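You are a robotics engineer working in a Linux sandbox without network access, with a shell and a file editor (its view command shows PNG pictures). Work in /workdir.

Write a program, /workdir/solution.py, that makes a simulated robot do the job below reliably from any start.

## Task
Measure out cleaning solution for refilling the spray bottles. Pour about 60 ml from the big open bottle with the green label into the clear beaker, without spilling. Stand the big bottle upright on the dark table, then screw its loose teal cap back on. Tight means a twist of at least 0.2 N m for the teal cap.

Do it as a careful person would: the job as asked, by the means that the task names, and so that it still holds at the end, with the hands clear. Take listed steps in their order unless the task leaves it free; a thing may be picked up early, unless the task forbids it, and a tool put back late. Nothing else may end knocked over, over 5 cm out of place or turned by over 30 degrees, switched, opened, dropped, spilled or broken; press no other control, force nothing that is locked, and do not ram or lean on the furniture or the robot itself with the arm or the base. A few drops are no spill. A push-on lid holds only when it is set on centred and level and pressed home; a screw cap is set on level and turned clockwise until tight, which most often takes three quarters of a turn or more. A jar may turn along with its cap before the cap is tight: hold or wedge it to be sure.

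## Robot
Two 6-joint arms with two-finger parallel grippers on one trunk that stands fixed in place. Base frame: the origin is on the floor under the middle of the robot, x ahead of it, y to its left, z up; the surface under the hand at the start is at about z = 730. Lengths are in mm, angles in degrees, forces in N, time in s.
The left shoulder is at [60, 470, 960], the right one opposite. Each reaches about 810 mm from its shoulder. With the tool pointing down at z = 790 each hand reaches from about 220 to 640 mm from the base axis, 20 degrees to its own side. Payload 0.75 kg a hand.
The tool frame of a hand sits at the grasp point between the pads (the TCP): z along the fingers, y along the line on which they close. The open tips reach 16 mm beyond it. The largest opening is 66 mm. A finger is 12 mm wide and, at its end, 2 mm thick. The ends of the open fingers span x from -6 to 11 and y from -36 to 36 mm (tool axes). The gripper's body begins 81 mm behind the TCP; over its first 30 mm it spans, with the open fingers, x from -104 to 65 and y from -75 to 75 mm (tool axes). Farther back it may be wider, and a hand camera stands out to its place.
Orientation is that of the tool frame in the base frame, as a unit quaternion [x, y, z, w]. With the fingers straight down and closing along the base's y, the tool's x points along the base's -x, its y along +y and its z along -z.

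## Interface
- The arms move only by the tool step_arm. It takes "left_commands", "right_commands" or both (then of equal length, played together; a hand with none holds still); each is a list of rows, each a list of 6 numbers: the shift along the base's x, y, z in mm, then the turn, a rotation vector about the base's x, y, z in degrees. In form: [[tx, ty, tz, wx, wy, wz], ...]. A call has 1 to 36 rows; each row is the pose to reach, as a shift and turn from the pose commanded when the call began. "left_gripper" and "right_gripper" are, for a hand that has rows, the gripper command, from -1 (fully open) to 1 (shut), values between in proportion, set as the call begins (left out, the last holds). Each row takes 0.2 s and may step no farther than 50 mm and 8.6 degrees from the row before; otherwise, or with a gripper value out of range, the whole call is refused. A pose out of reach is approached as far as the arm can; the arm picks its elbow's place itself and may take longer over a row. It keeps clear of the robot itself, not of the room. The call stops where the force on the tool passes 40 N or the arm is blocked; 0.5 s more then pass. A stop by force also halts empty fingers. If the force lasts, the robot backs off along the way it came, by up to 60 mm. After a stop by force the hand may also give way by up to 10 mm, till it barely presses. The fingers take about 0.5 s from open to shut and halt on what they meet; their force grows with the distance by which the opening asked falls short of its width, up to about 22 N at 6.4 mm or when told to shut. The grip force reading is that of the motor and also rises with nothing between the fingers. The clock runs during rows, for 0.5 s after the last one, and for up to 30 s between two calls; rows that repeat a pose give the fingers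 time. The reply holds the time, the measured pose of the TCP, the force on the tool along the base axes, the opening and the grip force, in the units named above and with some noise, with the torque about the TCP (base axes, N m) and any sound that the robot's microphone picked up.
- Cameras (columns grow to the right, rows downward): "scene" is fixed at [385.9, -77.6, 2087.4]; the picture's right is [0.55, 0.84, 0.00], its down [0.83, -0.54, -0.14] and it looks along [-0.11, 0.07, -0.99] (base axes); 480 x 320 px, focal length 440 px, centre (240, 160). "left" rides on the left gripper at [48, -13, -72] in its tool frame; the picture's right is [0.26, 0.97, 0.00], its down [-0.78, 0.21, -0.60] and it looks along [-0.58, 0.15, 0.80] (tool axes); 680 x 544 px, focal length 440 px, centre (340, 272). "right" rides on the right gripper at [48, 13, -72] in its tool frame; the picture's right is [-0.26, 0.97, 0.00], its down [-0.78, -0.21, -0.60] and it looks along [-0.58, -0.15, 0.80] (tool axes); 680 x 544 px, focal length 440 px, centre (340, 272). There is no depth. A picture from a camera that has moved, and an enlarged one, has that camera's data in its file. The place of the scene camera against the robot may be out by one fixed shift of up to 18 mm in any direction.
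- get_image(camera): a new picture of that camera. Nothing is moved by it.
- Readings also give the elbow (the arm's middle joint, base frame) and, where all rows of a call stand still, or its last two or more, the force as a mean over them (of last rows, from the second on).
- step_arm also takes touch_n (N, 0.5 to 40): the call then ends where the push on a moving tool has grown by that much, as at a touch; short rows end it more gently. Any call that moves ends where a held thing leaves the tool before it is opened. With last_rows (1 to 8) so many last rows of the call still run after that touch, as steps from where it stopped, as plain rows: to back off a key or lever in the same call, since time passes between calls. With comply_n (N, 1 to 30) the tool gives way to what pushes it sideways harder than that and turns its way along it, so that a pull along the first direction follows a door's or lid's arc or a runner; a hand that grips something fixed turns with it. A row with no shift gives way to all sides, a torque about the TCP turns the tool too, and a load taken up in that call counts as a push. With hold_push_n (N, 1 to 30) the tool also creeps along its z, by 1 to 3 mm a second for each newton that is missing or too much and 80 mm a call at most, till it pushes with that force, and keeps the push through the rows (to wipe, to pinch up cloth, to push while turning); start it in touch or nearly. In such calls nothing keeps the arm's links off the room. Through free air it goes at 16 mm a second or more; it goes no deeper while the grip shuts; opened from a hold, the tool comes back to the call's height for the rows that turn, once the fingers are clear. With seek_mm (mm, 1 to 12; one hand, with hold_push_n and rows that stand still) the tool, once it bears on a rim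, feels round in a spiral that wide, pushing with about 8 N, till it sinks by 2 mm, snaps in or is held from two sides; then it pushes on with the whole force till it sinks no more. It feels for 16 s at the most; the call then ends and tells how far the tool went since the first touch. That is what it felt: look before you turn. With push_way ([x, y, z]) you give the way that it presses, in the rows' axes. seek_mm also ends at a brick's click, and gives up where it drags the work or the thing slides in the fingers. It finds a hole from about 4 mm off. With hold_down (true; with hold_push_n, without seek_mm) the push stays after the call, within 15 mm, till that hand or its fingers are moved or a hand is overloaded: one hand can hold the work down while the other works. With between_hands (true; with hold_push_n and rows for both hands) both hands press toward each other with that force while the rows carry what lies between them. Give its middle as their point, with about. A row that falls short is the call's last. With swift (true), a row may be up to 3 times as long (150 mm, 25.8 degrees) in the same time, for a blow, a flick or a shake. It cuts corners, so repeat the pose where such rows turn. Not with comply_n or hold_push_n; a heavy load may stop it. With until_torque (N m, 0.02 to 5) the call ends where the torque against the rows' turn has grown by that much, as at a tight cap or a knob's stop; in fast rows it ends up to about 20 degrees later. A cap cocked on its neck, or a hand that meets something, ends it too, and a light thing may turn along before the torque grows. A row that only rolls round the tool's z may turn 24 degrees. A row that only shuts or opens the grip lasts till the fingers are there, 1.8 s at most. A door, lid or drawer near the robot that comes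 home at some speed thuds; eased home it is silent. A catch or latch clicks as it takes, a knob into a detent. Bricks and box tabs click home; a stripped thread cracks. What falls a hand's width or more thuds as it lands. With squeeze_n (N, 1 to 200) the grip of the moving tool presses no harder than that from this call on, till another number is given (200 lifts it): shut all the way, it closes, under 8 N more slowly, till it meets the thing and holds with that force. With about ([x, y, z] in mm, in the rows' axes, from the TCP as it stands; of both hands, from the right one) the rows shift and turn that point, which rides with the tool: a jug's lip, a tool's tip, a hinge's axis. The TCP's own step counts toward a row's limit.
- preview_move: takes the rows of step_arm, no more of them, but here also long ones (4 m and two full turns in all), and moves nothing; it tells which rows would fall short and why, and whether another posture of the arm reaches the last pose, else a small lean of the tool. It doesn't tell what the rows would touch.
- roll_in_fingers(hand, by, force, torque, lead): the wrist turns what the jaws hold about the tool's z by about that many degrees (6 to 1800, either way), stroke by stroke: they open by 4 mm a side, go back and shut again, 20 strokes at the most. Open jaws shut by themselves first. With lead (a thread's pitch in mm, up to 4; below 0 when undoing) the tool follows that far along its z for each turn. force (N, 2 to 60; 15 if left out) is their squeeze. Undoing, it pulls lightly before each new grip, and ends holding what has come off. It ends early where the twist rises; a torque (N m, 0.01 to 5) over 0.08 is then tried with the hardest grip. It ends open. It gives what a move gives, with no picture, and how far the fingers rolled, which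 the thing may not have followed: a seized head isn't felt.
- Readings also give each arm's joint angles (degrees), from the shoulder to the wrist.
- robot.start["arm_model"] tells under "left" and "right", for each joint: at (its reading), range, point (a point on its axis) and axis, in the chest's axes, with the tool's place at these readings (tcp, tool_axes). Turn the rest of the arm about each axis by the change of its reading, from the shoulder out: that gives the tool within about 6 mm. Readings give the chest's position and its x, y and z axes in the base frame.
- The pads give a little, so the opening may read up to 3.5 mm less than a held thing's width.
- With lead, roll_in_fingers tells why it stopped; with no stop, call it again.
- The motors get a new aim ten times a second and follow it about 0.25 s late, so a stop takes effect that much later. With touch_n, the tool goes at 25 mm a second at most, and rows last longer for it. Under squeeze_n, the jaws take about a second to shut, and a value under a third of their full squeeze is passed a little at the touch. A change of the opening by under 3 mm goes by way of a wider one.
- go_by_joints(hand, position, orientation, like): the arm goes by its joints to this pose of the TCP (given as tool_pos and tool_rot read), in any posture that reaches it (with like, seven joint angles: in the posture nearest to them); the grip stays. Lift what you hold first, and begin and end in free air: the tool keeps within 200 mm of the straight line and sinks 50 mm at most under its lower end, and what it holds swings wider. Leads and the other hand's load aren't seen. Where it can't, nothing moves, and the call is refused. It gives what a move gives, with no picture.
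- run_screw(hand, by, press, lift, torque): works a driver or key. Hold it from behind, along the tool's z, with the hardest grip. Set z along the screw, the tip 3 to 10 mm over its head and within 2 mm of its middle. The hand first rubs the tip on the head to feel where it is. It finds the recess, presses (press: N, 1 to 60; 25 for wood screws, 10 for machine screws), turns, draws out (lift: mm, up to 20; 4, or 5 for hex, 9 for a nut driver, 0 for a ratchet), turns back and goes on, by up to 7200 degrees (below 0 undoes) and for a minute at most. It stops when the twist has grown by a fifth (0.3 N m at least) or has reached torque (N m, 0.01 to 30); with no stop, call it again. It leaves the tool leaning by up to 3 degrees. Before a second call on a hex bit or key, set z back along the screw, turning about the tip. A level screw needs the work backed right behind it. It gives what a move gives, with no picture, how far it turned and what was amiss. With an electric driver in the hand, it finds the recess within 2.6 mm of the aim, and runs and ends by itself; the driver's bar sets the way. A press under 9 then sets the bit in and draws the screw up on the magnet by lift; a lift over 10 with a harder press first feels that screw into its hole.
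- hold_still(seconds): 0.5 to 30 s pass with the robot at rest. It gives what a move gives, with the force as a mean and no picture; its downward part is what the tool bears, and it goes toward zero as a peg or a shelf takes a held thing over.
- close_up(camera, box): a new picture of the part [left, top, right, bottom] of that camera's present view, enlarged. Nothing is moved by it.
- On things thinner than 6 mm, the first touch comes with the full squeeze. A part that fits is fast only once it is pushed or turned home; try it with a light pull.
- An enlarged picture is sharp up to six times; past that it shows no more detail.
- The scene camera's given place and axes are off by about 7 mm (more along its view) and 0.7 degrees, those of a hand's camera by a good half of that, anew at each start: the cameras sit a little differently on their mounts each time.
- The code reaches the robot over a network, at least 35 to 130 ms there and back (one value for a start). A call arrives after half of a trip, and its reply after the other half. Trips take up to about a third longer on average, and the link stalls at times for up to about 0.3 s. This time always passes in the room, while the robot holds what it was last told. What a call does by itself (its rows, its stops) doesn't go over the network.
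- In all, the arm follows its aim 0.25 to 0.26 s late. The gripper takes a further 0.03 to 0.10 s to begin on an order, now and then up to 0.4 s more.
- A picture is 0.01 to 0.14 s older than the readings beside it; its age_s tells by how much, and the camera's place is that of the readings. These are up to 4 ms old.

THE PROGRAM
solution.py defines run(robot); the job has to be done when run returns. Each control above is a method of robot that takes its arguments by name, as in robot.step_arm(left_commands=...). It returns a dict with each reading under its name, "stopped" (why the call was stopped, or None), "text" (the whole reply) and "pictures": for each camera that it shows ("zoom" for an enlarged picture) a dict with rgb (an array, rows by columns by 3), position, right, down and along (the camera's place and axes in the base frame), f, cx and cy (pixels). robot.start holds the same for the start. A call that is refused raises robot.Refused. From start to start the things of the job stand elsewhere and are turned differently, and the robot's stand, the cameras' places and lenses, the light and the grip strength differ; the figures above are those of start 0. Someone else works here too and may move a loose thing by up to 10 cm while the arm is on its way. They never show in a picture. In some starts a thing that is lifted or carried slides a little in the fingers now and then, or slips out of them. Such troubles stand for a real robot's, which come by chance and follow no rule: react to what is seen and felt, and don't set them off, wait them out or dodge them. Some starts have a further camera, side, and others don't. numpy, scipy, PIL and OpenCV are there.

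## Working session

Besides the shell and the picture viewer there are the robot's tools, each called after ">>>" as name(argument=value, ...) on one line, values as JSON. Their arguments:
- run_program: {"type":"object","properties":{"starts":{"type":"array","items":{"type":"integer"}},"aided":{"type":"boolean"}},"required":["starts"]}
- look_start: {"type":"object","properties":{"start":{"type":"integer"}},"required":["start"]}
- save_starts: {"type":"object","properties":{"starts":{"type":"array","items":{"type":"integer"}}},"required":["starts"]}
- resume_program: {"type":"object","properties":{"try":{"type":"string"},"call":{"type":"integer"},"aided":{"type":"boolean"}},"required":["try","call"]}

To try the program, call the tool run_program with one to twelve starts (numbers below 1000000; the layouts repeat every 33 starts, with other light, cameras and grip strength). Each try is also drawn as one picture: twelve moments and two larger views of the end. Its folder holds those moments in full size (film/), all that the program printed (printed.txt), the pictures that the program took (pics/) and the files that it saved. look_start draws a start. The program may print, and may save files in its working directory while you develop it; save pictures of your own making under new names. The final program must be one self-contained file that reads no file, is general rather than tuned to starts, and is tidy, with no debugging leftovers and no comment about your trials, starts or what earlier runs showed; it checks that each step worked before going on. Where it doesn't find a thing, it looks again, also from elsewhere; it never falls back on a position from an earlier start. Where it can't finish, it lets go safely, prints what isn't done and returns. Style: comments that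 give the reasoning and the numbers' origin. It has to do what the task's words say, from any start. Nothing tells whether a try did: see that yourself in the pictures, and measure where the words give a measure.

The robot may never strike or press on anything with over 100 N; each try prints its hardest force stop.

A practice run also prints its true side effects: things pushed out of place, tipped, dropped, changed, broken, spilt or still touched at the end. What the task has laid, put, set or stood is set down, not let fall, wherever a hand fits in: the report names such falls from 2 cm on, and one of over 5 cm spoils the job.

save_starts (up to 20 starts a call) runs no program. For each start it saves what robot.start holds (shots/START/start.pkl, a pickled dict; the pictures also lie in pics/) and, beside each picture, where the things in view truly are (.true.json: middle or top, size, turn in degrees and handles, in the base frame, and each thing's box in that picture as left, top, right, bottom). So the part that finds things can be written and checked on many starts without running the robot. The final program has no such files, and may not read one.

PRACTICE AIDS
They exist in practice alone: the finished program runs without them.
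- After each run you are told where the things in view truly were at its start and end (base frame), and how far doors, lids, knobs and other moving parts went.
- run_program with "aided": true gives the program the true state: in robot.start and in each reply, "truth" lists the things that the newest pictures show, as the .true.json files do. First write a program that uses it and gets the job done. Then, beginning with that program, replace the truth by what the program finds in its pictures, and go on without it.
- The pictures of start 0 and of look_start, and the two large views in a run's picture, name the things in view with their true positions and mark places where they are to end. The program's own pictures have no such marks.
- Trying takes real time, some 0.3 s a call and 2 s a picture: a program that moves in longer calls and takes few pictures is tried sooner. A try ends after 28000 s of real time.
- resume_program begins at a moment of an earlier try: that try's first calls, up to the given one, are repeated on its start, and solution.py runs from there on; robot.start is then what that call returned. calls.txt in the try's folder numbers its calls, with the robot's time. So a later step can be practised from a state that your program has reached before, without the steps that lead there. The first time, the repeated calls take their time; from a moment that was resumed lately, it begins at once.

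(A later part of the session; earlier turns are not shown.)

```bash
cd /workdir; cat src/10_geometry.py src/15_things.py src/20_arm.py
```

```text
import time
from contextlib import suppress
from copy import copy
from functools import cached_property
from itertools import product

import cv2
import numpy as np
from scipy.optimize import least_squares
from scipy.spatial.distance import cdist
from scipy.spatial.transform import Rotation

TABLE_Z = 730.0            # given in the task
UP = np.array([0.0, 0.0, 1.0])
HANDS = ("left", "right")


class Failure(Exception):
    """A step could not be done."""


class Stopped(Failure):
    """An arm was stopped on its way."""


# ---------------------------------------------------------------- geometry

def turn(vector):
    """Rotation matrix of a rotation vector in degrees."""
    return cv2.Rodrigues(np.radians(np.asarray(vector, float)))[0]


def turn_vector(matrix):
    return np.degrees(Rotation.from_matrix(matrix).as_rotvec())


def unit(vector):
    vector = np.asarray(vector, float)
    return vector / (np.linalg.norm(vector, axis=-1, keepdims=True) + 1e-12)


def heading(yaw):
    """Level unit vector, yaw degrees to the left of straight ahead."""
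    return np.array([np.cos(np.radians(yaw)), np.sin(np.radians(yaw)), 0.0])


def bearing(vector):
    return float(np.degrees(np.arctan2(vector[1], vector[0])))


def tool_axes(yaw, pitch):
    """Fingers towards yaw and pitch degrees below level, closing along a level line, the
    camera on the lower (or, pointing down, the rear) side."""
    z = heading(yaw) * np.cos(np.radians(pitch)) - UP * np.sin(np.radians(pitch))
    y = heading(yaw + 90)
    return np.column_stack([np.cross(y, z), y, z])


def above(place, height):
    """The point that high over the table at a place."""
    return np.array([place[0], place[1], TABLE_Z + height])


class View:
    """A picture with its pinhole camera; the rows of axes are right, down and along."""

    def __init__(self, picture, position=None, axes=None):
        self.picture = picture
        self.rgb = picture["rgb"]
        self.f = picture["f"]
        # The given centre counts from the picture's corner, arrays from a pixel's middle.
        self.centre = np.array([picture["cx"], picture["cy"]]) - 0.5
        if position is None:
            position = picture["position"]
            u, _, v = np.linalg.svd([picture["right"], picture["down"], picture["along"]])
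            axes = u @ v
        self.position, self.axes = np.array(position, float), axes
        self.hidden = np.zeros(self.rgb.shape[:2], bool)       # by the camera's own fingers

    def project(self, points):
        local = (np.asarray(points, float) - self.position) @ self.axes.T
        return self.centre + self.f * local[..., :2] / np.maximum(local[..., 2:], 1e-3)

    def rays(self, pixels):
        flat = (np.asarray(pixels, float) - self.centre) / self.f
        return np.concatenate([flat, np.ones_like(flat[..., :1])], -1) @ self.axes

    def on_plane(self, pixels, z):
        rays = self.rays(pixels)
        return self.position + rays * (z - self.position[2]) / rays[..., 2:]

    def inside(self, pixels, margin=0):
        size = np.array(self.rgb.shape[1::-1])
        return ((pixels >= margin) & (pixels <= size - 1 - margin)).all(-1)

    @cached_property
    def steep(self):
        """Where the view looks down by over 25 degrees, or by 15 if it is a close-up and so much sharper;
        flatter rays show the table too foreshortened."""
        rays = self.rays(np.mgrid[:self.rgb.shape[0], :self.rgb.shape[1]][::-1].transpose(1, 2, 0))
        return unit(rays)[..., 2] < -np.sin(np.radians(25 if self.f < 800 else 15))

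    def shows(self, pixels, margin=0):
        return self.inside(pixels, margin) & (sample(self.hidden.view(np.uint8), pixels) == 0)

    def box(self, point, radius):
        """The box for a close-up of a ball round the point, within the picture and at most six times."""
        size = np.array(self.rgb.shape[1::-1])
        half = self.f * radius / max((point - self.position) @ self.axes[2], 1.0)
        half = size * np.clip(half / size[1], 1 / 12, 1 / 2)
        middle = np.clip(self.project(point), half, size - half)
        return np.concatenate([middle - half, middle + half])


def sample(image, pixels):
    """The image's values at fractional pixels, in the shape of the pixels' array."""
    flat = np.asarray(pixels, np.float32).reshape(-1, 2)
    count = len(flat)
    grid = np.resize(flat, (count // 1024 + 1, 1024, 2))     # remap wants sides under 32767
    values = cv2.remap(image, grid, None, cv2.INTER_LINEAR, borderMode=cv2.BORDER_REPLICATE)
    return values.reshape(-1, *image.shape[2:])[:count].reshape(pixels.shape[:-1] + image.shape[2:])


def blur(image, sigma):
    return cv2.GaussianBlur(image, (0, 0), sigma)


# ---------------------------------------------------------------- the things of the job

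PLATE_X, PLATE_TOP = 185.0, 860.0          # the front edge of the plate that carries the arms (measured)


class Shape:
    """A round thing, as convex parts whose outlines show. A part lists (radius, height) from the
    thing's foot up, as measured in close-ups; a single pair is a ring."""

    def __init__(self, name, *parts):
        self.name, self.parts = name, [np.array(part, float) for part in parts]
        self.radius, self.height = np.vstack(self.parts).max(0)

    def mesh(self, count=12):
        """Points on the surface, in rings at most 25 mm apart."""
        profile = np.vstack(self.parts)
        profile = profile[profile[:, 1].argsort()]
        heights = np.linspace(0, self.height, int(self.height / 25) + 2)
        return rings(zip(np.interp(heights, profile[:, 1], profile[:, 0]), heights), count)

    def outline(self, view, foot, axes):
        """Points in space, evenly spread along each part's outline in this view, and their normals there."""
        points, normals, spacing = [], [], self.radius / 13
        for part in self.parts:
            mesh = foot + rings(part, 90) @ axes.T
            hull = cv2.convexHull(view.project(mesh).astype(np.float32), returnPoints=False).ravel()
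            corners = mesh[np.append(hull, hull[0])]
            lengths = np.append(0, np.linalg.norm(np.diff(corners, axis=0), axis=1).cumsum())
            here, next_ = (np.column_stack([np.interp(np.arange(0, lengths[-1] - 0.2, spacing) + ahead, lengths, row)
                                            for row in corners.T]) for ahead in (0, 0.2))
            points.append(here)
            normals.append(unit(view.project(next_) - view.project(here)) @ [[0, -1], [1, 0]])
        return np.vstack(points), np.vstack(normals)


def rings(profile, count):
    angles = np.linspace(0, 2 * np.pi, count, endpoint=False)
    return np.vstack([np.column_stack([r * np.cos(angles), r * np.sin(angles), 0 * angles + z]) for r, z in profile])


NECK = Shape("bottle's neck", [(11.9, 142.4), (11.2, 152.2), (10.7, 155.5)])
BOTTLE = Shape("bottle", [(30, 0), (32, 3), (32, 116), (31, 122), (29, 127), (25, 132), (20, 136), (15, 138)],
               *NECK.parts)
HEAD = Shape("bottle's head", [(32, 112)] + list(BOTTLE.parts[0][2:]), *NECK.parts, NECK.parts[0][-1:])
LABEL_TOP = 67.0           # measured in close-ups; the label goes most of the way round
BEAKER = Shape("beaker", [(33.5, 1), (35, 95)], [(33.5, 1)], [(35, 95)])
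CAP = Shape("cap", [(12.8, 0), (13, 13.4), (10.1, 24), (9.3, 25.2)])


# ---------------------------------------------------------------- the arms

JOINTS = [0, 1, 3, 4, 5, 6]      # the third of the seven readings is no joint on this arm
# The wrist is singular when straight, so rows can't lead from one of these postures to the other.
OVERHAND = np.array([45.0, 20, 0, 70, 0, 90, 0])       # wrist bent down
SIDEWAYS = np.array([45.0, 30, 0, 120, 0, -45, 0])     # wrist bent up
# Command minus reading (degrees) of a joint that has just moved up or down: friction and sag,
# measured on this type of arm. They are only first values, each move corrects them.
LAG_UP = np.array([0.16, -0.2, 0, 0.0, 0.1, 0.1, 0.1])
LAG_DOWN = np.array([-0.13, -2.4, 0, -0.75, -0.1, -0.2, -0.1])
ROW_MM, ROW_DEG, MAX_ROWS = 48.0, 8.3, 36              # just under step_arm's limits
STRETCHED = 12.0                                       # the elbow's reading when the arm is straight
WRIST_BEHIND = 200.0                                   # from the arm model
WRIST_RADIUS, LINK_RADIUS = 32.0, 45.0                 # measured in pictures


def block(*spans):
    """Points that fill a box, at most 25 mm apart."""
    return np.stack(np.meshgrid(*[np.linspace(a, b, int(abs(b - a) / 25) + 2) for a, b in spans]), -1).reshape(-1, 3)


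# The open hand in the tool frame, from the given spans and pictures of it: the fingers' ends, their
# roots, their rail, the stalk on one side of that and the camera on the other.
FINGER_ENDS = np.vstack([block((-6, 11), (33 * side, 38 * side), (-8, 16)) for side in (-1, 1)])
HAND = np.vstack([FINGER_ENDS] + [block((-33, 25), (38 * side, 60 * side), (-65, -42)) for side in (-1, 1)]
                 + [block((-40, 35), (-75, 75), (-111, -81)), block((-104, -60), (-28, 28), (-111, -81)),
                    block((25, 75), (-35, 35), (-105, -58))])


class Arm:
    """One arm: its kinematics, the errors of its readings, and moves that make up for friction.
    Poses are (position, axes) and are true ones, unless said otherwise."""

    def __init__(self, body, hand):
        self.body, self.hand = body, hand
        start = body.robot.start
        model = start["arm_model"][hand]
        chest, chest_axes = np.array(start["chest position"]), np.array(start["chest axes"])
        self.model_at = np.array(model["at"])
        self.limits = np.array(model["range"])
        self.points = chest + np.array(model["point"]) @ chest_axes
        self.joint_axes = unit(np.array(model["axis"]) @ chest_axes)
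        self.model_tcp = chest + np.array(model["tcp"]) @ chest_axes
        self.model_axes = Rotation.from_matrix((np.array(model["tool_axes"]) @ chest_axes).T).as_matrix()
        self.shoulder = self.points[1]
        self.offsets = np.zeros(7)                     # true angle minus reading
        self.base_shift = np.zeros(3)                  # true place of the arm minus the model's
        position, axes = self.read_pose()
        camera = View(start["pictures"][hand])
        self.camera_place = (camera.position - position) @ axes      # in the tool frame
        self.camera_axes = self.given_camera_axes = camera.axes @ axes
        self.lag_up, self.lag_down = LAG_UP.copy(), LAG_DOWN.copy()
        self.command = self.angles()
        self.roll_sign = np.sign(self.joint_axes[6] @ self.model_axes[:, 2])
        self.grasp = None                              # while the fingers are shut on something
        self.slid = 0.0                                # how far that has slid down in them

    def forward(self, angles):
        """Pose and Jacobian (per degree) of the arm model at these angles."""
        axes, shift = np.eye(3), np.zeros(3)
        spins, pivots = np.zeros((7, 3)), np.zeros((7, 3))
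        for j in JOINTS:
            spins[j], pivots[j] = axes @ self.joint_axes[j], axes @ self.points[j] + shift
            axes = axes @ turn(self.joint_axes[j] * (angles[j] - self.model_at[j]))
            shift = pivots[j] - axes @ self.points[j]
        position = axes @ self.model_tcp + shift
        jacobian = np.vstack([np.radians(np.cross(spins, position - pivots)).T, spins.T])
        return position, axes @ self.model_axes, jacobian

    def inverse(self, position, axes, like):
        """Angles at which the arm model has this pose, by damped Newton steps, or None."""
        angles = np.array(like, float)
        weights = np.array([1, 1, 1, 3, 3, 3.0])       # a degree counts as 3 mm
        for _ in range(40):
            now, now_axes, jacobian = self.forward(angles)
            error = np.concatenate([position - now, turn_vector(axes @ now_axes.T)]) * weights
            if np.linalg.norm(error) < 0.02:
                return angles
            jacobian = jacobian * weights[:, None]
            step = jacobian.T @ np.linalg.solve(jacobian @ jacobian.T + 0.01 * np.eye(6), error)
            angles += step * min(1.0, 20 / np.abs(step).max())
        return None

    def solve(self, position, axes, like):
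        """Readings at which the tool truly has this pose, in the posture of like, or None."""
        angles = self.inverse(position - self.base_shift, axes, like + self.offsets)
        if angles is None:
            return None
        angles = angles - self.offsets
        angles[6] = (angles[6] + 180) % 360 - 180
        within = (self.limits[:, 0] <= angles) & (angles <= self.limits[:, 1])
        return angles if within[JOINTS].all() and angles[3] > STRETCHED and angles[5] * like[5] > 0 else None

    def ease(self, angles, loaded):
        """How far the arm is from trouble, on the scale of millimetres of room: from its limits, from
        the wrist's singular point, and from a straight elbow. With that, the shoulder's friction is read
        as 40 N and stops a lift in free air: under 68 degrees if the bottle is held out sideways."""
        spare = np.minimum(angles - self.limits[:, 0], self.limits[:, 1] - angles)[JOINTS].min()
        return min(4 * spare, 2 * (abs(angles[5]) - 8), angles[3] - (63 if loaded and angles[5] < 0 else 52))

    def solid(self, angles):
        """The arm as balls: their middles and radii."""
        position, axes = self.pose(angles)
        elbow = self.points[3]
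        for j in (1, 0):
            spin = turn(self.joint_axes[j] * (angles[j] - self.model_at[j]))
            elbow = self.points[j] + spin @ (elbow - self.points[j])
        wrist = position - WRIST_BEHIND * axes[:, 2]
        links = np.vstack([np.linspace(position - 140 * axes[:, 2], wrist, 3),
                           np.linspace(wrist, elbow, 10), np.linspace(elbow, self.shoulder, 8)])
        radii = np.repeat([0, WRIST_RADIUS, LINK_RADIUS], [len(HAND), 5, len(links) - 5])
        return np.vstack([position + HAND @ axes.T, links]), radii

    @property
    def other(self):
        return next(arm for arm in self.body.arms.values() if arm is not self)

    def read(self, name):
        return self.body.readings[self.hand + "_" + name]

    def read_pose(self):
        return np.array(self.read("tool_pos")), Rotation.from_quat(self.read("tool_rot")).as_matrix()

    def angles(self, picture=None):
        """The joints' readings, refined by the tool's pose, which is read more finely; a picture of
        this hand states its camera's axes more finely still."""
        coarse = np.array(self.read("joint angles"))
        position, axes, jacobian = self.forward(coarse)
        read_position, read_axes = self.read_pose()
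        rounding = [2.0] * 3 + [4.0] * 3               # variances, as multiples of the joints'
        if picture is not None:
            read_axes, rounding = View(picture).axes.T @ self.given_camera_axes, [2.0] * 3 + [0.1] * 3
        error = np.concatenate([read_position - position, turn_vector(read_axes @ axes.T)])
        return coarse + jacobian.T @ np.linalg.solve(jacobian @ jacobian.T + np.diag(rounding), error)

    def pose(self, angles=None):
        position, axes, _ = self.forward((self.angles() if angles is None else angles) + self.offsets)
        return position + self.base_shift, axes

    def view(self, picture, angles=None):
        """A picture of this hand's camera, with the camera's true place."""
        position, axes = self.pose(self.angles(picture) if angles is None else angles)
        return View(picture, position + axes @ self.camera_place, self.camera_axes @ axes.T)

    def look(self, point=None, radius=None):
        """A new view; given a point, a close-up of the ball of this radius round it."""
        if point is None:
            picture = self.call("get_image", camera=self.hand)["pictures"][self.hand]
        else:
            whole = self.view(self.body.robot.start["pictures"][self.hand], self.angles())
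            picture = self.body.close_up(self.hand, whole.box(point, radius))
        view = self.view(picture)
        view.hidden = finger_mask(self, picture, self.read("width"))
        return view

    def call(self, control, **arguments):
        return self.body.call(control, **arguments)

    def send(self, commands, hold=1, grip=None, **options):
        """Play commanded joint angles as rows, in as many calls as it takes."""
        commands = list(commands) + [commands[-1]] * hold
        poses = [self.forward(angles)[:2] for angles in [self.command] + commands]
        rows = []
        for (before, before_axes), (after, after_axes), first, last in zip(
                poses, poses[1:], [self.command] + commands, commands):
            parts = int(max(np.linalg.norm(after - before) / ROW_MM, np.abs(last - first).max() / ROW_DEG,
                            np.linalg.norm(turn_vector(after_axes @ before_axes.T)) / ROW_DEG)) + 1
            rows += [first + (last - first) * (k + 1) / parts for k in range(parts)]
        if grip is not None:
            options[self.hand + "_gripper"] = grip
        while rows:
            origin, origin_axes, _ = self.forward(self.command)
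            poses = [self.forward(angles)[:2] for angles in rows[:MAX_ROWS]]
            options[self.hand + "_commands"] = [
                np.concatenate([position - origin, turn_vector(axes @ origin_axes.T)]).tolist()
                for position, axes in poses]
            reply = self.call("step_arm", **options)
            self.command, rows = rows[:MAX_ROWS][-1], rows[MAX_ROWS:]
            self.check_stop(reply)

    def check_stop(self, reply):
        if reply["stopped"] or "out of reach" in reply["text"]:
            self.command = self.angles()               # a stop sets it to the measured pose
            note("STOP", self.hand, len(self.body.robot.log) - 1, self.angles(), reply["stopped"])
            raise Stopped("the %s arm was stopped: %s" % (self.hand, reply["stopped"] or "out of reach"))

    @property
    def sag(self):
        """The lead at which a joint's spring just bears its load."""
        return (self.lag_up + self.lag_down) / 2

    def jump(self, position, axes, posture):
        """Go to a pose by the joints, through free air, where only their friction can stop the arm.
        That happens by chance, and so does a refusal to find a way; so it is asked again."""
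        angles = self.solve(position, axes, posture)
        if angles is None:
            raise Failure("the %s arm can't reach %s" % (self.hand, np.round(position)))
        command = np.clip(angles + self.sag, *self.limits.T)
        aim, aim_axes, _ = self.forward(command)
        for tries_left in range(4, -1, -1):
            try:
                reply = self.call("go_by_joints", hand=self.hand, position=aim.tolist(), like=command.tolist(),
                                  orientation=Rotation.from_matrix(aim_axes).as_quat().tolist())
                self.command = command
                return self.check_stop(reply)
            except Failure as failure:
                note("jump", failure)
                if not tries_left:
                    raise

    def follow(self, poses, free=True):
        """Go through the poses, one a row. Each joint's command leads by its lag for the way in which
        it is to move. In free air, a joint that ends short or beyond shows how that lag has changed."""
        angles = begin = self.angles()
        lead, way, commands = self.sag, np.zeros(7), []
        for position, axes in poses:
            target = self.solve(position, axes, angles)
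            if target is None or np.abs(target - angles).max() > 90:
                raise Failure("the %s arm can't reach %s" % (self.hand, np.round(position)))
            moves = (np.abs(target - angles) > 0.02) & (np.abs(target - begin) > 0.08)
            way = np.where(moves, np.sign(target - angles), way)
            lead = np.where(moves, np.where(way > 0, self.lag_up, self.lag_down), lead)
            # A stretched arm lifts by half a degree a row at most: speed adds to the shoulder's friction.
            parts = 1 + max(int(2 * (angles[1] - target[1])), 0) * (angles[3] < 95)
            commands += list(np.linspace(angles, target, parts + 1)[1:] + lead)
            angles = target
        self.send(commands)
        if free:
            # Moves under a degree end at random, as the joints stick and slip by some tenths.
            error = 0.7 * np.clip(angles - self.angles(), -1.5, 1.5) * (np.abs(angles - begin) > 1)
            self.lag_up += error * np.where(way > 0, 1, 0.5)       # half is put down to the sag
            self.lag_down = np.minimum(self.lag_down + error * np.where(way < 0, 1, 0.5), self.lag_up)

    def move(self, position, axes=None, step=20.0):
        """Go in a straight line, step mm a row. Friction may keep the arm under its aim or stop it there:
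        it then goes on. A stop above the aim means that it has met something."""
        axes = self.pose()[1] if axes is None else axes
        for _ in range(4):
            try:
                self.follow(line(self.pose(), (position, axes), step, 6))
            except Stopped:
                if self.pose()[0][2] > position[2]:
                    raise
            else:
                if self.pose()[0][2] > position[2] - 9:
                    return
            step = min(step, 6)
        raise Failure("the %s arm doesn't get up to %s" % (self.hand, np.round(position)))

    def shift(self, by, step=20.0):
        self.move(self.pose()[0] + by, step=step)

    def centre(self, position):
        """Bring the tool's axis within a millimetre of a position, if the joints let it. Their
        smallest slip is about 0.3 degrees, which is that little only at the wrist's short lever."""
        for _ in range(4):
            now, axes, jacobian = self.forward(self.angles() + self.offsets)
            error = (position - self.base_shift - now) @ axes[:, :2]
            if np.linalg.norm(error) < 1:
                break
            levers = axes[:, :2].T @ jacobian[:3, 4:6]
            change = np.clip(np.linalg.solve(levers, error), -1.5, 1.5)
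            needed = np.abs(change) * np.linalg.norm(levers, axis=0) > 0.6
            command = self.angles() + self.sag
            command[4:6] += needed * (change + 0.15 * np.sign(change))
            self.send([command])

    def press(self, place, axes, firmness):
        """Go down at a place till the tool stays firmness mm over its aim (each is worth about 1 N).
        False if it gets 15 mm under the place first."""
        aim = self.pose()[0]
        for _ in range(40):
            now = self.pose()[0]
            if now[2] - aim[2] > firmness or now[2] < place[2] - 15:
                break
            aim = np.append(aim[:2] + 0.5 * (place[:2] - now[:2]), aim[2] - 3)
            self.follow([(aim, axes)], free=False)
        return now[2] - aim[2] > firmness

    def roll(self, degrees, step=8.0, hold=0):
        """Turn about the tool's z with the last joint alone."""
        change = np.zeros(7)
        change[6] = degrees * self.roll_sign
        count = int(abs(degrees) / step) + 1
        self.send([self.command + change * (k + 1) / count for k in range(count)], hold=hold)

    def rolled(self):
        """The last joint's reading, counted about the tool's z."""
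        return self.angles()[6] * self.roll_sign

    def relax(self):
        """Take the strain off the joints: under strain they creep, and spring when the grip opens."""
        self.send([self.angles() + self.sag])

    def set_grip(self, command):
        self.send([self.command], hold=3, grip=command)
        return self.read("width")


def line(first, last, step, step_deg):
    """Poses along a straight line, without the first."""
    shift, spin = last[0] - first[0], turn_vector(last[1] @ first[1].T)
    count = int(max(np.linalg.norm(shift) / step, np.linalg.norm(spin) / step_deg)) + 1
    return [(first[0] + shift * k / count, turn(spin * k / count) @ first[1]) for k in range(1, count + 1)]


class Body:
    """The robot with its latest readings, its arms and its scene camera."""

    def __init__(self, robot):
        self.robot = robot
        self.readings = dict(robot.start)
        self.arms = {hand: Arm(self, hand) for hand in HANDS}
        self.scene = View(robot.start["pictures"]["scene"])

    def call(self, control, **arguments):
        try:
            reply = getattr(self.robot, control)(**arguments)
        except self.robot.Refused as refusal:
            raise Failure("%s was refused: %s" % (control, refusal))
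        self.readings.update(reply)
        return reply

    def scene_view(self, picture):
        return View(picture, self.scene.position, self.scene.axes)

    def look(self, point, radius):
        """The scene camera's close-up of the ball of this radius round a point."""
        return self.scene_view(self.close_up("scene", self.scene.box(point, radius)))

    def close_up(self, camera, box):
        return self.call("close_up", camera=camera, box=[int(round(side)) for side in box])["pictures"]["zoom"]
```

```bash
cd /workdir; cat src/30_calibration.py src/40_survey.py src/50_finding.py src/55_outline.py
```

```text
# ---------------------------------------------------------------- edges

def log_colours(view, sigma=0.8):
    """Logarithms make contrast independent of light and exposure; 8 damps the grain in the dark."""
    return blur(np.log(view.rgb.astype(np.float32) + 8), sigma)


def line_points(view, first, last, count):
    """Pixels along a straight edge in space, and their normals."""
    pixels = view.project(first + (last - first) * np.linspace(0.1, 0.9, count)[:, None])
    along = unit(pixels[-1] - pixels[0])
    return pixels, np.tile([-along[1], along[0]], (count, 1))


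def steps_across(image, pixels, normals, reach, spacing=0.5):
    """The offsets, and at each the image's step over 2 px along the normals."""
    offsets = np.arange(-reach, reach + 0.01, spacing)
    places = pixels[:, None] + offsets[:, None] * normals[:, None]
    return offsets, sample(image, places + normals[:, None]) - sample(image, places - normals[:, None])


# ---------------------------------------------------------------- the fingers in their own camera

TIP_Z = 16.0               # given: the tips reach this far beyond the TCP
TIP_X = 3.1                # their middle lies this far to the camera's side of it (measured)


def finger_edges(width):
    """The straight edges that outline the fingers in the hand's camera (tool frame), as
    triangulated from pictures at three openings: the tip, the inner side and the back."""
    edges = []
    for side in (-1, 1):
        tip = np.array([TIP_X, side * width / 2, TIP_Z])
        edges += [(tip + [4.9, 0, 0], tip - [4.9, 0, 0]),
                  (tip - [4.9, 0, 0], tip + [-19.5, side * 4.1, -40]),
                  (tip + [4.9, side * 2.6, 0], tip + [11.9, side * 18.1, -35])]
    return edges


def finger_mask(arm, picture, width, margin=7):
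    """Where the fingers hide the picture."""
    view = View(picture, arm.camera_place, arm.camera_axes)
    mask = np.zeros(view.rgb.shape[:2], np.uint8)
    edges = finger_edges(width)
    for tip, inner, back in (edges[:3], edges[3:]):
        corners = [view.project(np.array(edge)) for edge in (inner, back)]
        outline = [pixel for first, last in corners for pixel in (first, first + 10 * (last - first))]
        cv2.fillConvexPoly(mask, cv2.convexHull(np.int32(outline + [view.project(tip[0])])), 1)
    return cv2.distanceTransform(1 - mask, cv2.DIST_L2, 3) < margin * view.f / 440


def find_finger_edges(arm, pictures, width):
    """Pixels on each finger edge. The fingers stay put while the background changes, so their
    edges add up over the pictures."""
    image = blur(np.mean([np.log(p["rgb"].astype(np.float32).mean(2) + 8) for p in pictures], 0), 1.0)
    edges = finger_edges(width)

    def outline(place):
        view = View(pictures[0], place, arm.camera_axes)
        pixels, normals = map(np.concatenate, zip(*[line_points(view, *edge, 12) for edge in edges]))
        middles = view.project([[0, -width / 2 - 8, -5], [0, width / 2 + 8, -5]]).repeat(36, 0)
        return pixels, normals * np.sign(((pixels - middles) * normals).sum(1))[:, None], view.inside(pixels, 4)

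    place = arm.camera_place
    for reach, spacing in ((12, 1.5), (1.5, 0.5)):     # the mount is off by about 4 mm
        smooth = blur(image, 1.5 * spacing)
        shifts = np.mgrid[(slice(-reach, reach + 0.01, spacing),) * 3].reshape(3, -1).T
        pixels, normals, seen = outline(place)
        # Over so few millimetres the pixels move in proportion.
        motion = np.stack([outline(place + axis)[0] - outline(place - axis)[0] for axis in np.eye(3)]) / 2
        places = (pixels + np.einsum("sa,apc->spc", shifts, motion))[:, seen]
        steps = sample(smooth, places + 2 * normals[seen]) - sample(smooth, places - 2 * normals[seen])
        place = place + shifts[np.clip(steps, 0, 0.4).sum(1).argmax()]
    pixels, normals, seen = outline(place)
    offsets, steps = steps_across(image, pixels, normals, 4, 0.2)
    found = pixels + offsets[steps.argmax(1)][:, None] * normals
    good = seen & (steps.max(1) > 0.05)
    return [(edge, found[k * 12:k * 12 + 12][good[k * 12:k * 12 + 12]]) for k, edge in enumerate(edges)]


# ---------------------------------------------------------------- the table seen from above

PLAN_CORNER = np.array([130.0, -700.0])    # the plan covers what the arms can reach of the table
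PLAN_MM = 1.5                              # a pixel's size; its rows run along x, its columns along y
PLAN_SHAPE = (560, 940)


def plan_pixels(points):
    return (np.asarray(points, float)[..., 1::-1] - PLAN_CORNER[::-1]) / PLAN_MM


def plan_points(pixels, z=TABLE_Z):
    flat = PLAN_CORNER + np.asarray(pixels, float)[..., ::-1] * PLAN_MM
    return np.concatenate([flat, np.full_like(flat[..., :1], z)], -1)


def to_plan(view, image, z=TABLE_Z):
    """The image laid on the level plane at height z, and where the view shows that plane."""
    camera = np.array([[view.f, 0, view.centre[0]], [0, view.f, view.centre[1]], [0, 0, 1]])
    origin = np.append(PLAN_CORNER, z) - view.position
    mapping = camera @ view.axes @ np.column_stack([[0, PLAN_MM, 0], [PLAN_MM, 0, 0], origin])
    flags = cv2.INTER_LINEAR | cv2.WARP_INVERSE_MAP
    plan = cv2.warpPerspective(image, mapping, PLAN_SHAPE[::-1], flags=flags, borderMode=cv2.BORDER_REPLICATE)
    usable = (view.steep & ~view.hidden).astype(np.float32)
    return plan, cv2.warpPerspective(usable, mapping, PLAN_SHAPE[::-1], flags=flags) > 0.99


def masked_blur(image, mask, sigma):
    mask = mask.astype(np.float32)
    return blur(image * mask, sigma) / (blur(mask, sigma) + 1e-6)


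def marbling(view):
    """The table's pattern of 3 to 15 mm at even contrast, and where it shows. Contrast over 5 %
    comes from things or glare, which differ from view to view."""
    grey, seen = to_plan(view, blur(view.rgb.astype(np.float32).sum(2), 0.6))
    grey = np.log(grey + 10)
    pattern = masked_blur(grey, seen, 1.0) - masked_blur(grey, seen, 4.0)
    contrast = np.sqrt(masked_blur(pattern ** 2, seen, 5.0))
    seen &= contrast < 0.05
    return (np.clip(pattern / (contrast + 0.002), -2.5, 2.5) * seen).astype(np.float32), seen


def match_marbling(view, table, reach_mm, half=16):
    """Pairs of a pixel in the view and the pixel of the table's plan that shows the same spot."""
    pattern, seen = marbling(view)
    reach = int(reach_mm / PLAN_MM)
    padded = np.pad(table, reach)
    pairs = []
    for row in range(half, PLAN_SHAPE[0] - half, half):
        for column in range(half, PLAN_SHAPE[1] - half, half):
            patch = np.s_[row - half:row + half + 1, column - half:column + half + 1]
            if seen[patch].mean() < 0.8 or np.count_nonzero(table[patch]) < 2 * half ** 2:
                continue
            window = padded[row - half:row + half + 2 * reach + 1, column - half:column + half + 2 * reach + 1]
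            likeness = cv2.matchTemplate(window, pattern[patch], cv2.TM_CCORR) / (pattern[patch] ** 2).sum()
            j, i = np.unravel_index(likeness.argmax(), likeness.shape)
            if likeness[j, i] > 0.35 and 0 < min(i, j) and max(i, j) < 2 * reach:
                fine = [(a - c) / (2 * (a - 2 * b + c) - 1e-9)        # the top of a parabola
                        for a, b, c in (likeness[j, i - 1:i + 2], likeness[j - 1:j + 2, i])]
                pairs.append([column, row, column + i - reach + fine[0], row + j - reach + fine[1]])
    pairs = np.array(pairs).reshape(-1, 4)
    if len(pairs) >= 12:
        _, agree = cv2.findHomography(pairs[:, :2], pairs[:, 2:], cv2.RANSAC, 1.5)
        if agree is not None and agree.sum() >= 12:
            pairs = pairs[agree.ravel() > 0]
            return view.project(plan_points(pairs[:, :2])), pairs[:, 2:]
    return np.zeros((0, 2)), np.zeros((0, 2))


def calibrate(body, tiles, shots):
    """Find the errors of the joints' readings and of the three cameras' places.

    The readings are off by up to 6 degrees, mostly as a fixed offset in each joint. The hands'
    cameras see the same marbling as the scene camera (tiles), so the offsets are those that make
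    all views (shots: arm, readings, picture) agree; the fingers tie each camera to its tool."""
    scene = body.scene
    arms = list(body.arms.values())
    mounts = [(arm.camera_place, arm.camera_axes) for arm in arms]
    fingers = [find_finger_edges(arm, [s[2] for s in shots if s[0] is arm], arm.read("width")) for arm in arms]
    # The stated sizes of the errors (mm, degrees): scene camera; each arm's joints, camera and base.
    spread = np.array([15] * 3 + [0.7] * 3 + ([1.5, 1, 1, 3, 3, 3] + [4] * 3 + [0.4] * 3 + [1.5] * 3) * 2)

    def apply(errors):
        body.scene = View(scene.picture, scene.position + errors[:3], scene.axes @ turn(errors[3:6]))
        for arm, (place, axes), own in zip(arms, mounts, errors[6:].reshape(2, 15)):
            arm.offsets[JOINTS], arm.base_shift = own[:6], own[12:]
            arm.camera_place, arm.camera_axes = place + own[6:9], axes @ turn(own[9:12])

    def misfit(errors, matches):
        apply(errors)
        parts = [errors / spread]
        for (arm, angles, picture), (pixels, scene_pixels) in zip(shots, matches):
            # One picture's matches share its small unmodelled error, so many count for little more than few.
            weight = min(1.0, 5 / np.sqrt(len(pixels) + 1))
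            spots = body.scene.on_plane(scene_pixels, TABLE_Z)
            parts.append(weight * (arm.view(picture, angles).project(spots) - pixels).ravel())
        for arm, edges in zip(arms, fingers):
            view = View(body.robot.start["pictures"][arm.hand], arm.camera_place, arm.camera_axes)
            for edge, pixels in edges:
                ends, normals = line_points(view, *edge, 2)
                parts.append((pixels - ends[0]) @ normals[0])
        return np.concatenate(parts)

    errors = np.zeros(len(spread))
    for reach in (90, 30, 12):     # at first 6 degrees and the scene camera's errors may add up
        patterns, seen = np.sum([marbling(body.scene_view(tile)) for tile in tiles], 0)
        pairs = [match_marbling(shot_view(*shot), patterns / np.maximum(seen, 1), reach) for shot in shots]
        matches = [(pixels, body.scene.project(plan_points(spots))) for pixels, spots in pairs]
        errors = least_squares(misfit, errors, args=(matches,), loss="soft_l1", x_scale=spread, max_nfev=30).x
        apply(errors)
    for arm in arms:
        misses = [np.median(np.linalg.norm(
            arm.view(picture, angles).project(body.scene.on_plane(spots, TABLE_Z)) - pixels, axis=1))
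            for (own, angles, picture), (pixels, spots) in zip(shots, matches) if own is arm and len(pixels)]
        if np.count_nonzero(np.array(misses) < 2) < 3:       # a good fit leaves about half a pixel
            apply(np.zeros(len(spread)))
            raise Failure("the %s hand's views don't agree with the scene camera's" % arm.hand)


# ---------------------------------------------------------------- looking over the table

# x, y, z, yaw and pitch of the left tool (the right one's are mirrored). Together they show every
# spot in reach from three sides or more, and move all joints. The tips stay 200 mm over the table.
LOOKOUTS = [(380, 380, 1000, 35, 100), (380, 330, 1080, -20, 95), (330, 300, 1050, -90, 105),
            (470, 250, 990, -80, 95), (380, 130, 1010, -10, 92), (420, 200, 1020, -150, 100),
            (400, 120, 950, -40, 80), (330, 120, 950, -110, 115), (400, 420, 1000, 10, 80)]


def park(arm):
    """Fingers down in front of the shoulder, where the arm hides little and is in no one's way."""
    arm.jump(np.array([300, arm.shoulder[1], 1100]), tool_axes(0, 90), OVERHAND)


def scene_tiles(body):
    """The scene camera's whole view in nine close-ups, three times as sharp."""
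    height, width = body.scene.rgb.shape[:2]
    return [body.close_up("scene", np.array([i, j, i + 1, j + 1]) * ([width / 3, height / 3] * 2))
            for i in range(3) for j in range(3)]


def tour(arm, lookouts):
    """Shots (arm, readings, picture) from the lookouts."""
    side, shots = np.sign(arm.shoulder[1]), []
    for x, y, z, yaw, pitch in lookouts:
        pose = np.array([x, side * y, z]), tool_axes(side * yaw, pitch)
        if arm.solve(*pose, OVERHAND) is not None:
            arm.jump(*pose, OVERHAND)
            arm.call("hold_still", seconds=0.5)
            picture = arm.look().picture
            shots.append((arm, arm.angles(picture), picture))
    park(arm)
    return shots


def shot_view(arm, angles, picture):
    view = arm.view(picture, angles)
    view.hidden = finger_mask(arm, picture, arm.read("width"))
    return view
# ---------------------------------------------------------------- finding the things

PLAN_GRID = plan_points(np.mgrid[:PLAN_SHAPE[0], :PLAN_SHAPE[1]][::-1].transpose(1, 2, 0))
IN_REACH = (PLAN_GRID[..., 0] > PLATE_X) & (np.hypot(PLAN_GRID[..., 0], PLAN_GRID[..., 1]) < 790) & (abs(PLAN_GRID[..., 1]) < 530)


def teal(colours):
    """The cap has 1.5 to 4 times as much green as red, the table 0.85 times."""
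    red, green, blue = np.moveaxis(colours, -1, 0)
    return (green > red + 0.2) & (blue > red + 0.1) & (blue < green + 0.1)


def greenness(colours):
    """0.1 on the table and on clear or white things, 0.4 on the solution, more on the label. A warm
    or cold cast leaves it alone."""
    return 2 * colours[..., 1] - colours[..., 0] - colours[..., 2]


class Survey:
    """What a set of views shows. Glare, shadows and what stands in front differ from view to view,
    so a thing is where all views, laid on the plane at its height, agree."""

    def __init__(self, views):
        self.views, self.colours, self.tables = [], [], []
        for view in views:
            colours = log_colours(view)
            plan, seen = to_plan(view, colours)
            # The table is brown, dark, and most of what is in reach.
            brown = plan[seen & IN_REACH & (plan[..., 0] > plan[..., 2] + 0.2) & (plan[..., 1] < np.log(150))]
            if len(brown) > 2000:
                self.views.append(view)
                self.colours.append(colours)
                self.tables.append(np.median(brown, 0))

    def vote(self, masks, height):
        """For each spot at this height: in how many views the mask is set, and how many show it."""
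        votes, count = np.zeros(PLAN_SHAPE, np.float32), np.zeros(PLAN_SHAPE, np.float32)
        for view, mask in zip(self.views, masks):
            plan, seen = to_plan(view, mask.astype(np.float32), TABLE_Z + height)
            votes += plan * seen
            count += seen
        return votes, count

    def share(self, masks, height):
        """The share of the views in which the mask is set; one view alone can't make it more than half."""
        votes, count = self.vote(masks, height)
        return votes / np.maximum(count, 2)

    def blob(self, masks, heights, radius, allowed):
        """The place that the masks fill out to this radius and not far beyond, with a score up to 1."""
        share = np.min([self.share(masks, height) for height in heights], 0)
        full = (share > 0.7).astype(np.float32)
        beyond = (2.5 ** 2 * disc_mean(full, 2.5 * radius) - 1.7 ** 2 * disc_mean(full, 1.7 * radius)) / (2.5 ** 2 - 1.7 ** 2)
        return peak(disc_mean(share, radius) - 3 * beyond, allowed)

    def bottle(self, allowed):
        masks = [greenness(colours - table) > 0.17 for colours, table in zip(self.colours, self.tables)]
        return self.blob(masks, (15, 65), 29, allowed)

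    def cap(self, allowed):
        return self.blob([teal(colours) for colours in self.colours], (4, 14), 11, allowed)

    def beaker(self, allowed):
        """Clear as it is, it shows as two rings: its rim and its foot."""
        score = 0
        for radius, height in BEAKER.parts[0]:
            field, count = np.zeros(PLAN_SHAPE, np.complex64), np.zeros(PLAN_SHAPE, np.float32)
            for view, colours in zip(self.views, self.colours):
                plan, seen = to_plan(view, colours.mean(2), TABLE_Z + height)
                slope = cv2.Sobel(plan, -1, 1, 0) + 1j * cv2.Sobel(plan, -1, 0, 1)
                # Squaring makes dark-to-light and light-to-dark edges alike; the marbling stays under 0.3.
                field += seen * slope ** 2 / (np.abs(slope) ** 2 + 0.3 ** 2)
                count += seen
            field /= np.maximum(count, 2)
            rows, columns = np.mgrid[-28:29, -28:29]
            ring = np.exp(-(np.hypot(rows, columns) - radius / PLAN_MM) ** 2 / 2)
            ring = ring * np.exp(2j * np.arctan2(rows, columns)) / ring.sum()
            score = score + np.sqrt(np.maximum(
                cv2.filter2D(field.real, -1, ring.real) + cv2.filter2D(field.imag, -1, ring.imag), 0)) / 2
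        return peak(score ** 2, allowed)

    def ground(self):
        """Plans of the table, of what lies or stands on it, and of what stands tall."""
        others, things = [], []
        for colours, table in zip(self.colours, self.tables):
            change = colours - table
            light = change.mean(2)
            others.append((light > 0.3) | (np.abs(change - light[..., None]).max(2) > 0.13))
            # Glare is light too, but has no sharp edges.
            sharp = np.hypot(cv2.Sobel(colours, -1, 1, 0), cv2.Sobel(colours, -1, 0, 1)).max(2) > 0.5
            things.append(cv2.morphologyEx((others[-1] & widen(sharp, 4)).view(np.uint8), cv2.MORPH_CLOSE, disc(5)))
        votes, count = self.vote(others, 0)
        bare = broad((votes < 0.4 * count) & (count >= 2) & (PLAN_GRID[..., 0] > PLATE_X), 10)
        _, labels, sizes, _ = cv2.connectedComponentsWithStats(bare.view(np.uint8))
        table = np.zeros(PLAN_SHAPE, np.uint8)
        if len(sizes) > 1:
            largest = (labels == 1 + sizes[1:, cv2.CC_STAT_AREA].argmax()).view(np.uint8)
            cv2.fillConvexPoly(table, cv2.convexHull(cv2.findNonZero(largest)), 1)
        table = ~widen(table == 0, 5)
        # A clear bottle shows little of its wall, but its foot and, straight over that, its head.
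        feet, heads = (disc_mean(self.share(things, height), 6) > 0.68 for height in (2, 88))
        tall = widen(heads & widen(feet & table, 3), 8)
        # Flat things show in nearly all views; glare, and what stands in front, in up to two thirds.
        return table, tall | widen(disc_mean(votes / np.maximum(count, 2), 8) > 0.78, 2), tall


def disc(radius):
    return cv2.getStructuringElement(cv2.MORPH_ELLIPSE, (2 * int(radius) + 1,) * 2)


def widen(mask, pixels):
    return cv2.dilate(mask.view(np.uint8), disc(pixels)) > 0


def broad(mask, pixels):
    """The parts of a mask into which a disc of this radius fits."""
    return cv2.morphologyEx(mask.view(np.uint8), cv2.MORPH_OPEN, disc(pixels)) > 0


def disc_mean(plan, radius):
    kernel = disc(radius / PLAN_MM).astype(np.float32)
    return cv2.filter2D(plan, -1, kernel / kernel.sum())


def peak(score, allowed):
    score = np.where(allowed, score, -1)
    row, column = np.unravel_index(score.argmax(), score.shape)
    return plan_points([column, row]), float(score[row, column])


def near(place, radius):
    return np.linalg.norm(PLAN_GRID[..., :2] - place[:2], axis=-1) < radius


# ---------------------------------------------------------------- fitting outlines

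def edge_field(view, shape):
    """Each pixel's edge as a vector of twice its angle, so that dark-to-light and light-to-dark count
    alike, and of length up to 1, so that a faint edge of glass counts nearly as much as a shadow's."""
    image = log_colours(view, 1.0)
    if shape is CAP:               # its colour tells it from its shadow and from the fingers
        image = np.clip(image[..., 1:2] - image[..., :1], 0, 0.5)
    slope = np.atleast_3d(cv2.Sobel(image, -1, 1, 0) + 1j * cv2.Sobel(image, -1, 0, 1)) / 8
    power = (np.abs(slope) ** 2).sum(2)
    grain = 0.05 ** 2 if shape is CAP else max(6 * np.median(power), 0.015 ** 2)
    field = (slope ** 2).sum(2) / (power + grain) * ~view.hidden
    return np.dstack([field.real, field.imag]).astype(np.float32)


def fit_outline(views, shape, foot, reach, axes=np.eye(3), unlikely=np.inf):
    """Shift the shape, by up to reach (three lengths along its axes), till its outline lies on edges
    in all views; a shift that is unlikely far needs a tenth more of them. Returns its foot, and the
    share of its outline that edges bear out."""
    fields = [edge_field(view, shape) for view in views]
    reach, expected = np.array(reach, float), foot
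    while True:
        spacing = reach.max() / 6
        shifts = np.stack(np.meshgrid(*[spacing * np.arange(-n, n + 1) for n in np.ceil(reach / spacing - 0.01)]), -1)
        shifts = shifts.reshape(-1, 3) @ axes.T
        score, count, last = np.zeros(len(shifts)), 0, spacing < 0.25
        for view, field in zip(views, fields):
            points, normals = shape.outline(view, foot, axes)
            seen = view.shows(view.project(points), 2)
            if seen.any():
                points, (across, down) = points[seen], normals[seen].T
                size = view.f / np.median((points - view.position) @ view.axes[2])      # pixels a millimetre
                edges = sample(blur(field, np.clip(0.5 * spacing * size, 0.7, 12)), view.project(points + shifts[:, None]))
                score += edges[..., 0] @ (across ** 2 - down ** 2) + edges[..., 1] @ (2 * across * down)
                count += len(points)
        best = (score / (1 + 0.1 * ((foot + shifts - expected) ** 2).sum(1) / unlikely ** 2)).argmax()
        foot = foot + shifts[best]
        if last:
            return foot, score[best] / max(count, 30)
        reach = np.minimum(reach, 2 * spacing)


def label_top(view, foot, axes):
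    """How high over this foot the label ends on the bottle's near wall, or None. Even under glare it
    has an eighth more green for its red than the wall over it."""
    heights = np.arange(20, 95, 0.5)
    towards = bearing((view.position - foot) @ axes)
    wall = BOTTLE.radius * np.array([heading(towards + off) for off in range(-60, 61, 2)]) + heights[:, None, None] * UP
    pixels, colours = view.project(foot + wall @ axes.T), log_colours(view)
    tint = sample(colours[..., 1] - colours[..., 0], pixels)
    label = (tint > np.median(tint[heights > 75]) + 0.12) & view.inside(pixels)
    tops = [heights[column][-1] for column in label.T if column.sum() > 6]
    return np.median(tops) if len(tops) > 4 else None


def tab_bearing(view, foot):
    """The line from the flip lid's hinge to its tab: there the cap's outline bulges, by 1 and 2 mm."""
    points, normals = CAP.outline(view, foot, np.eye(3))
    size = view.f / np.linalg.norm(foot - view.position)
    normals *= np.sign(((view.project(points) - view.project(points.mean(0))) * normals).sum(1))[:, None]
    pixels = view.project(points)[:, None] + size * np.linspace(-1, 3, 17)[:, None] * normals[:, None]
    colours = log_colours(view)
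    tint = np.clip(sample(colours[..., 1] - colours[..., 0], pixels), 0, 0.3)
    bearings = np.arctan2(*(points - foot)[:, 1::-1].T)
    bulge = tint.sum(1)[view.shows(pixels).all(1)]
    return np.degrees(np.angle((bulge - bulge.mean()) @ np.exp(2j * bearings[view.shows(pixels).all(1)]))) / 2
```

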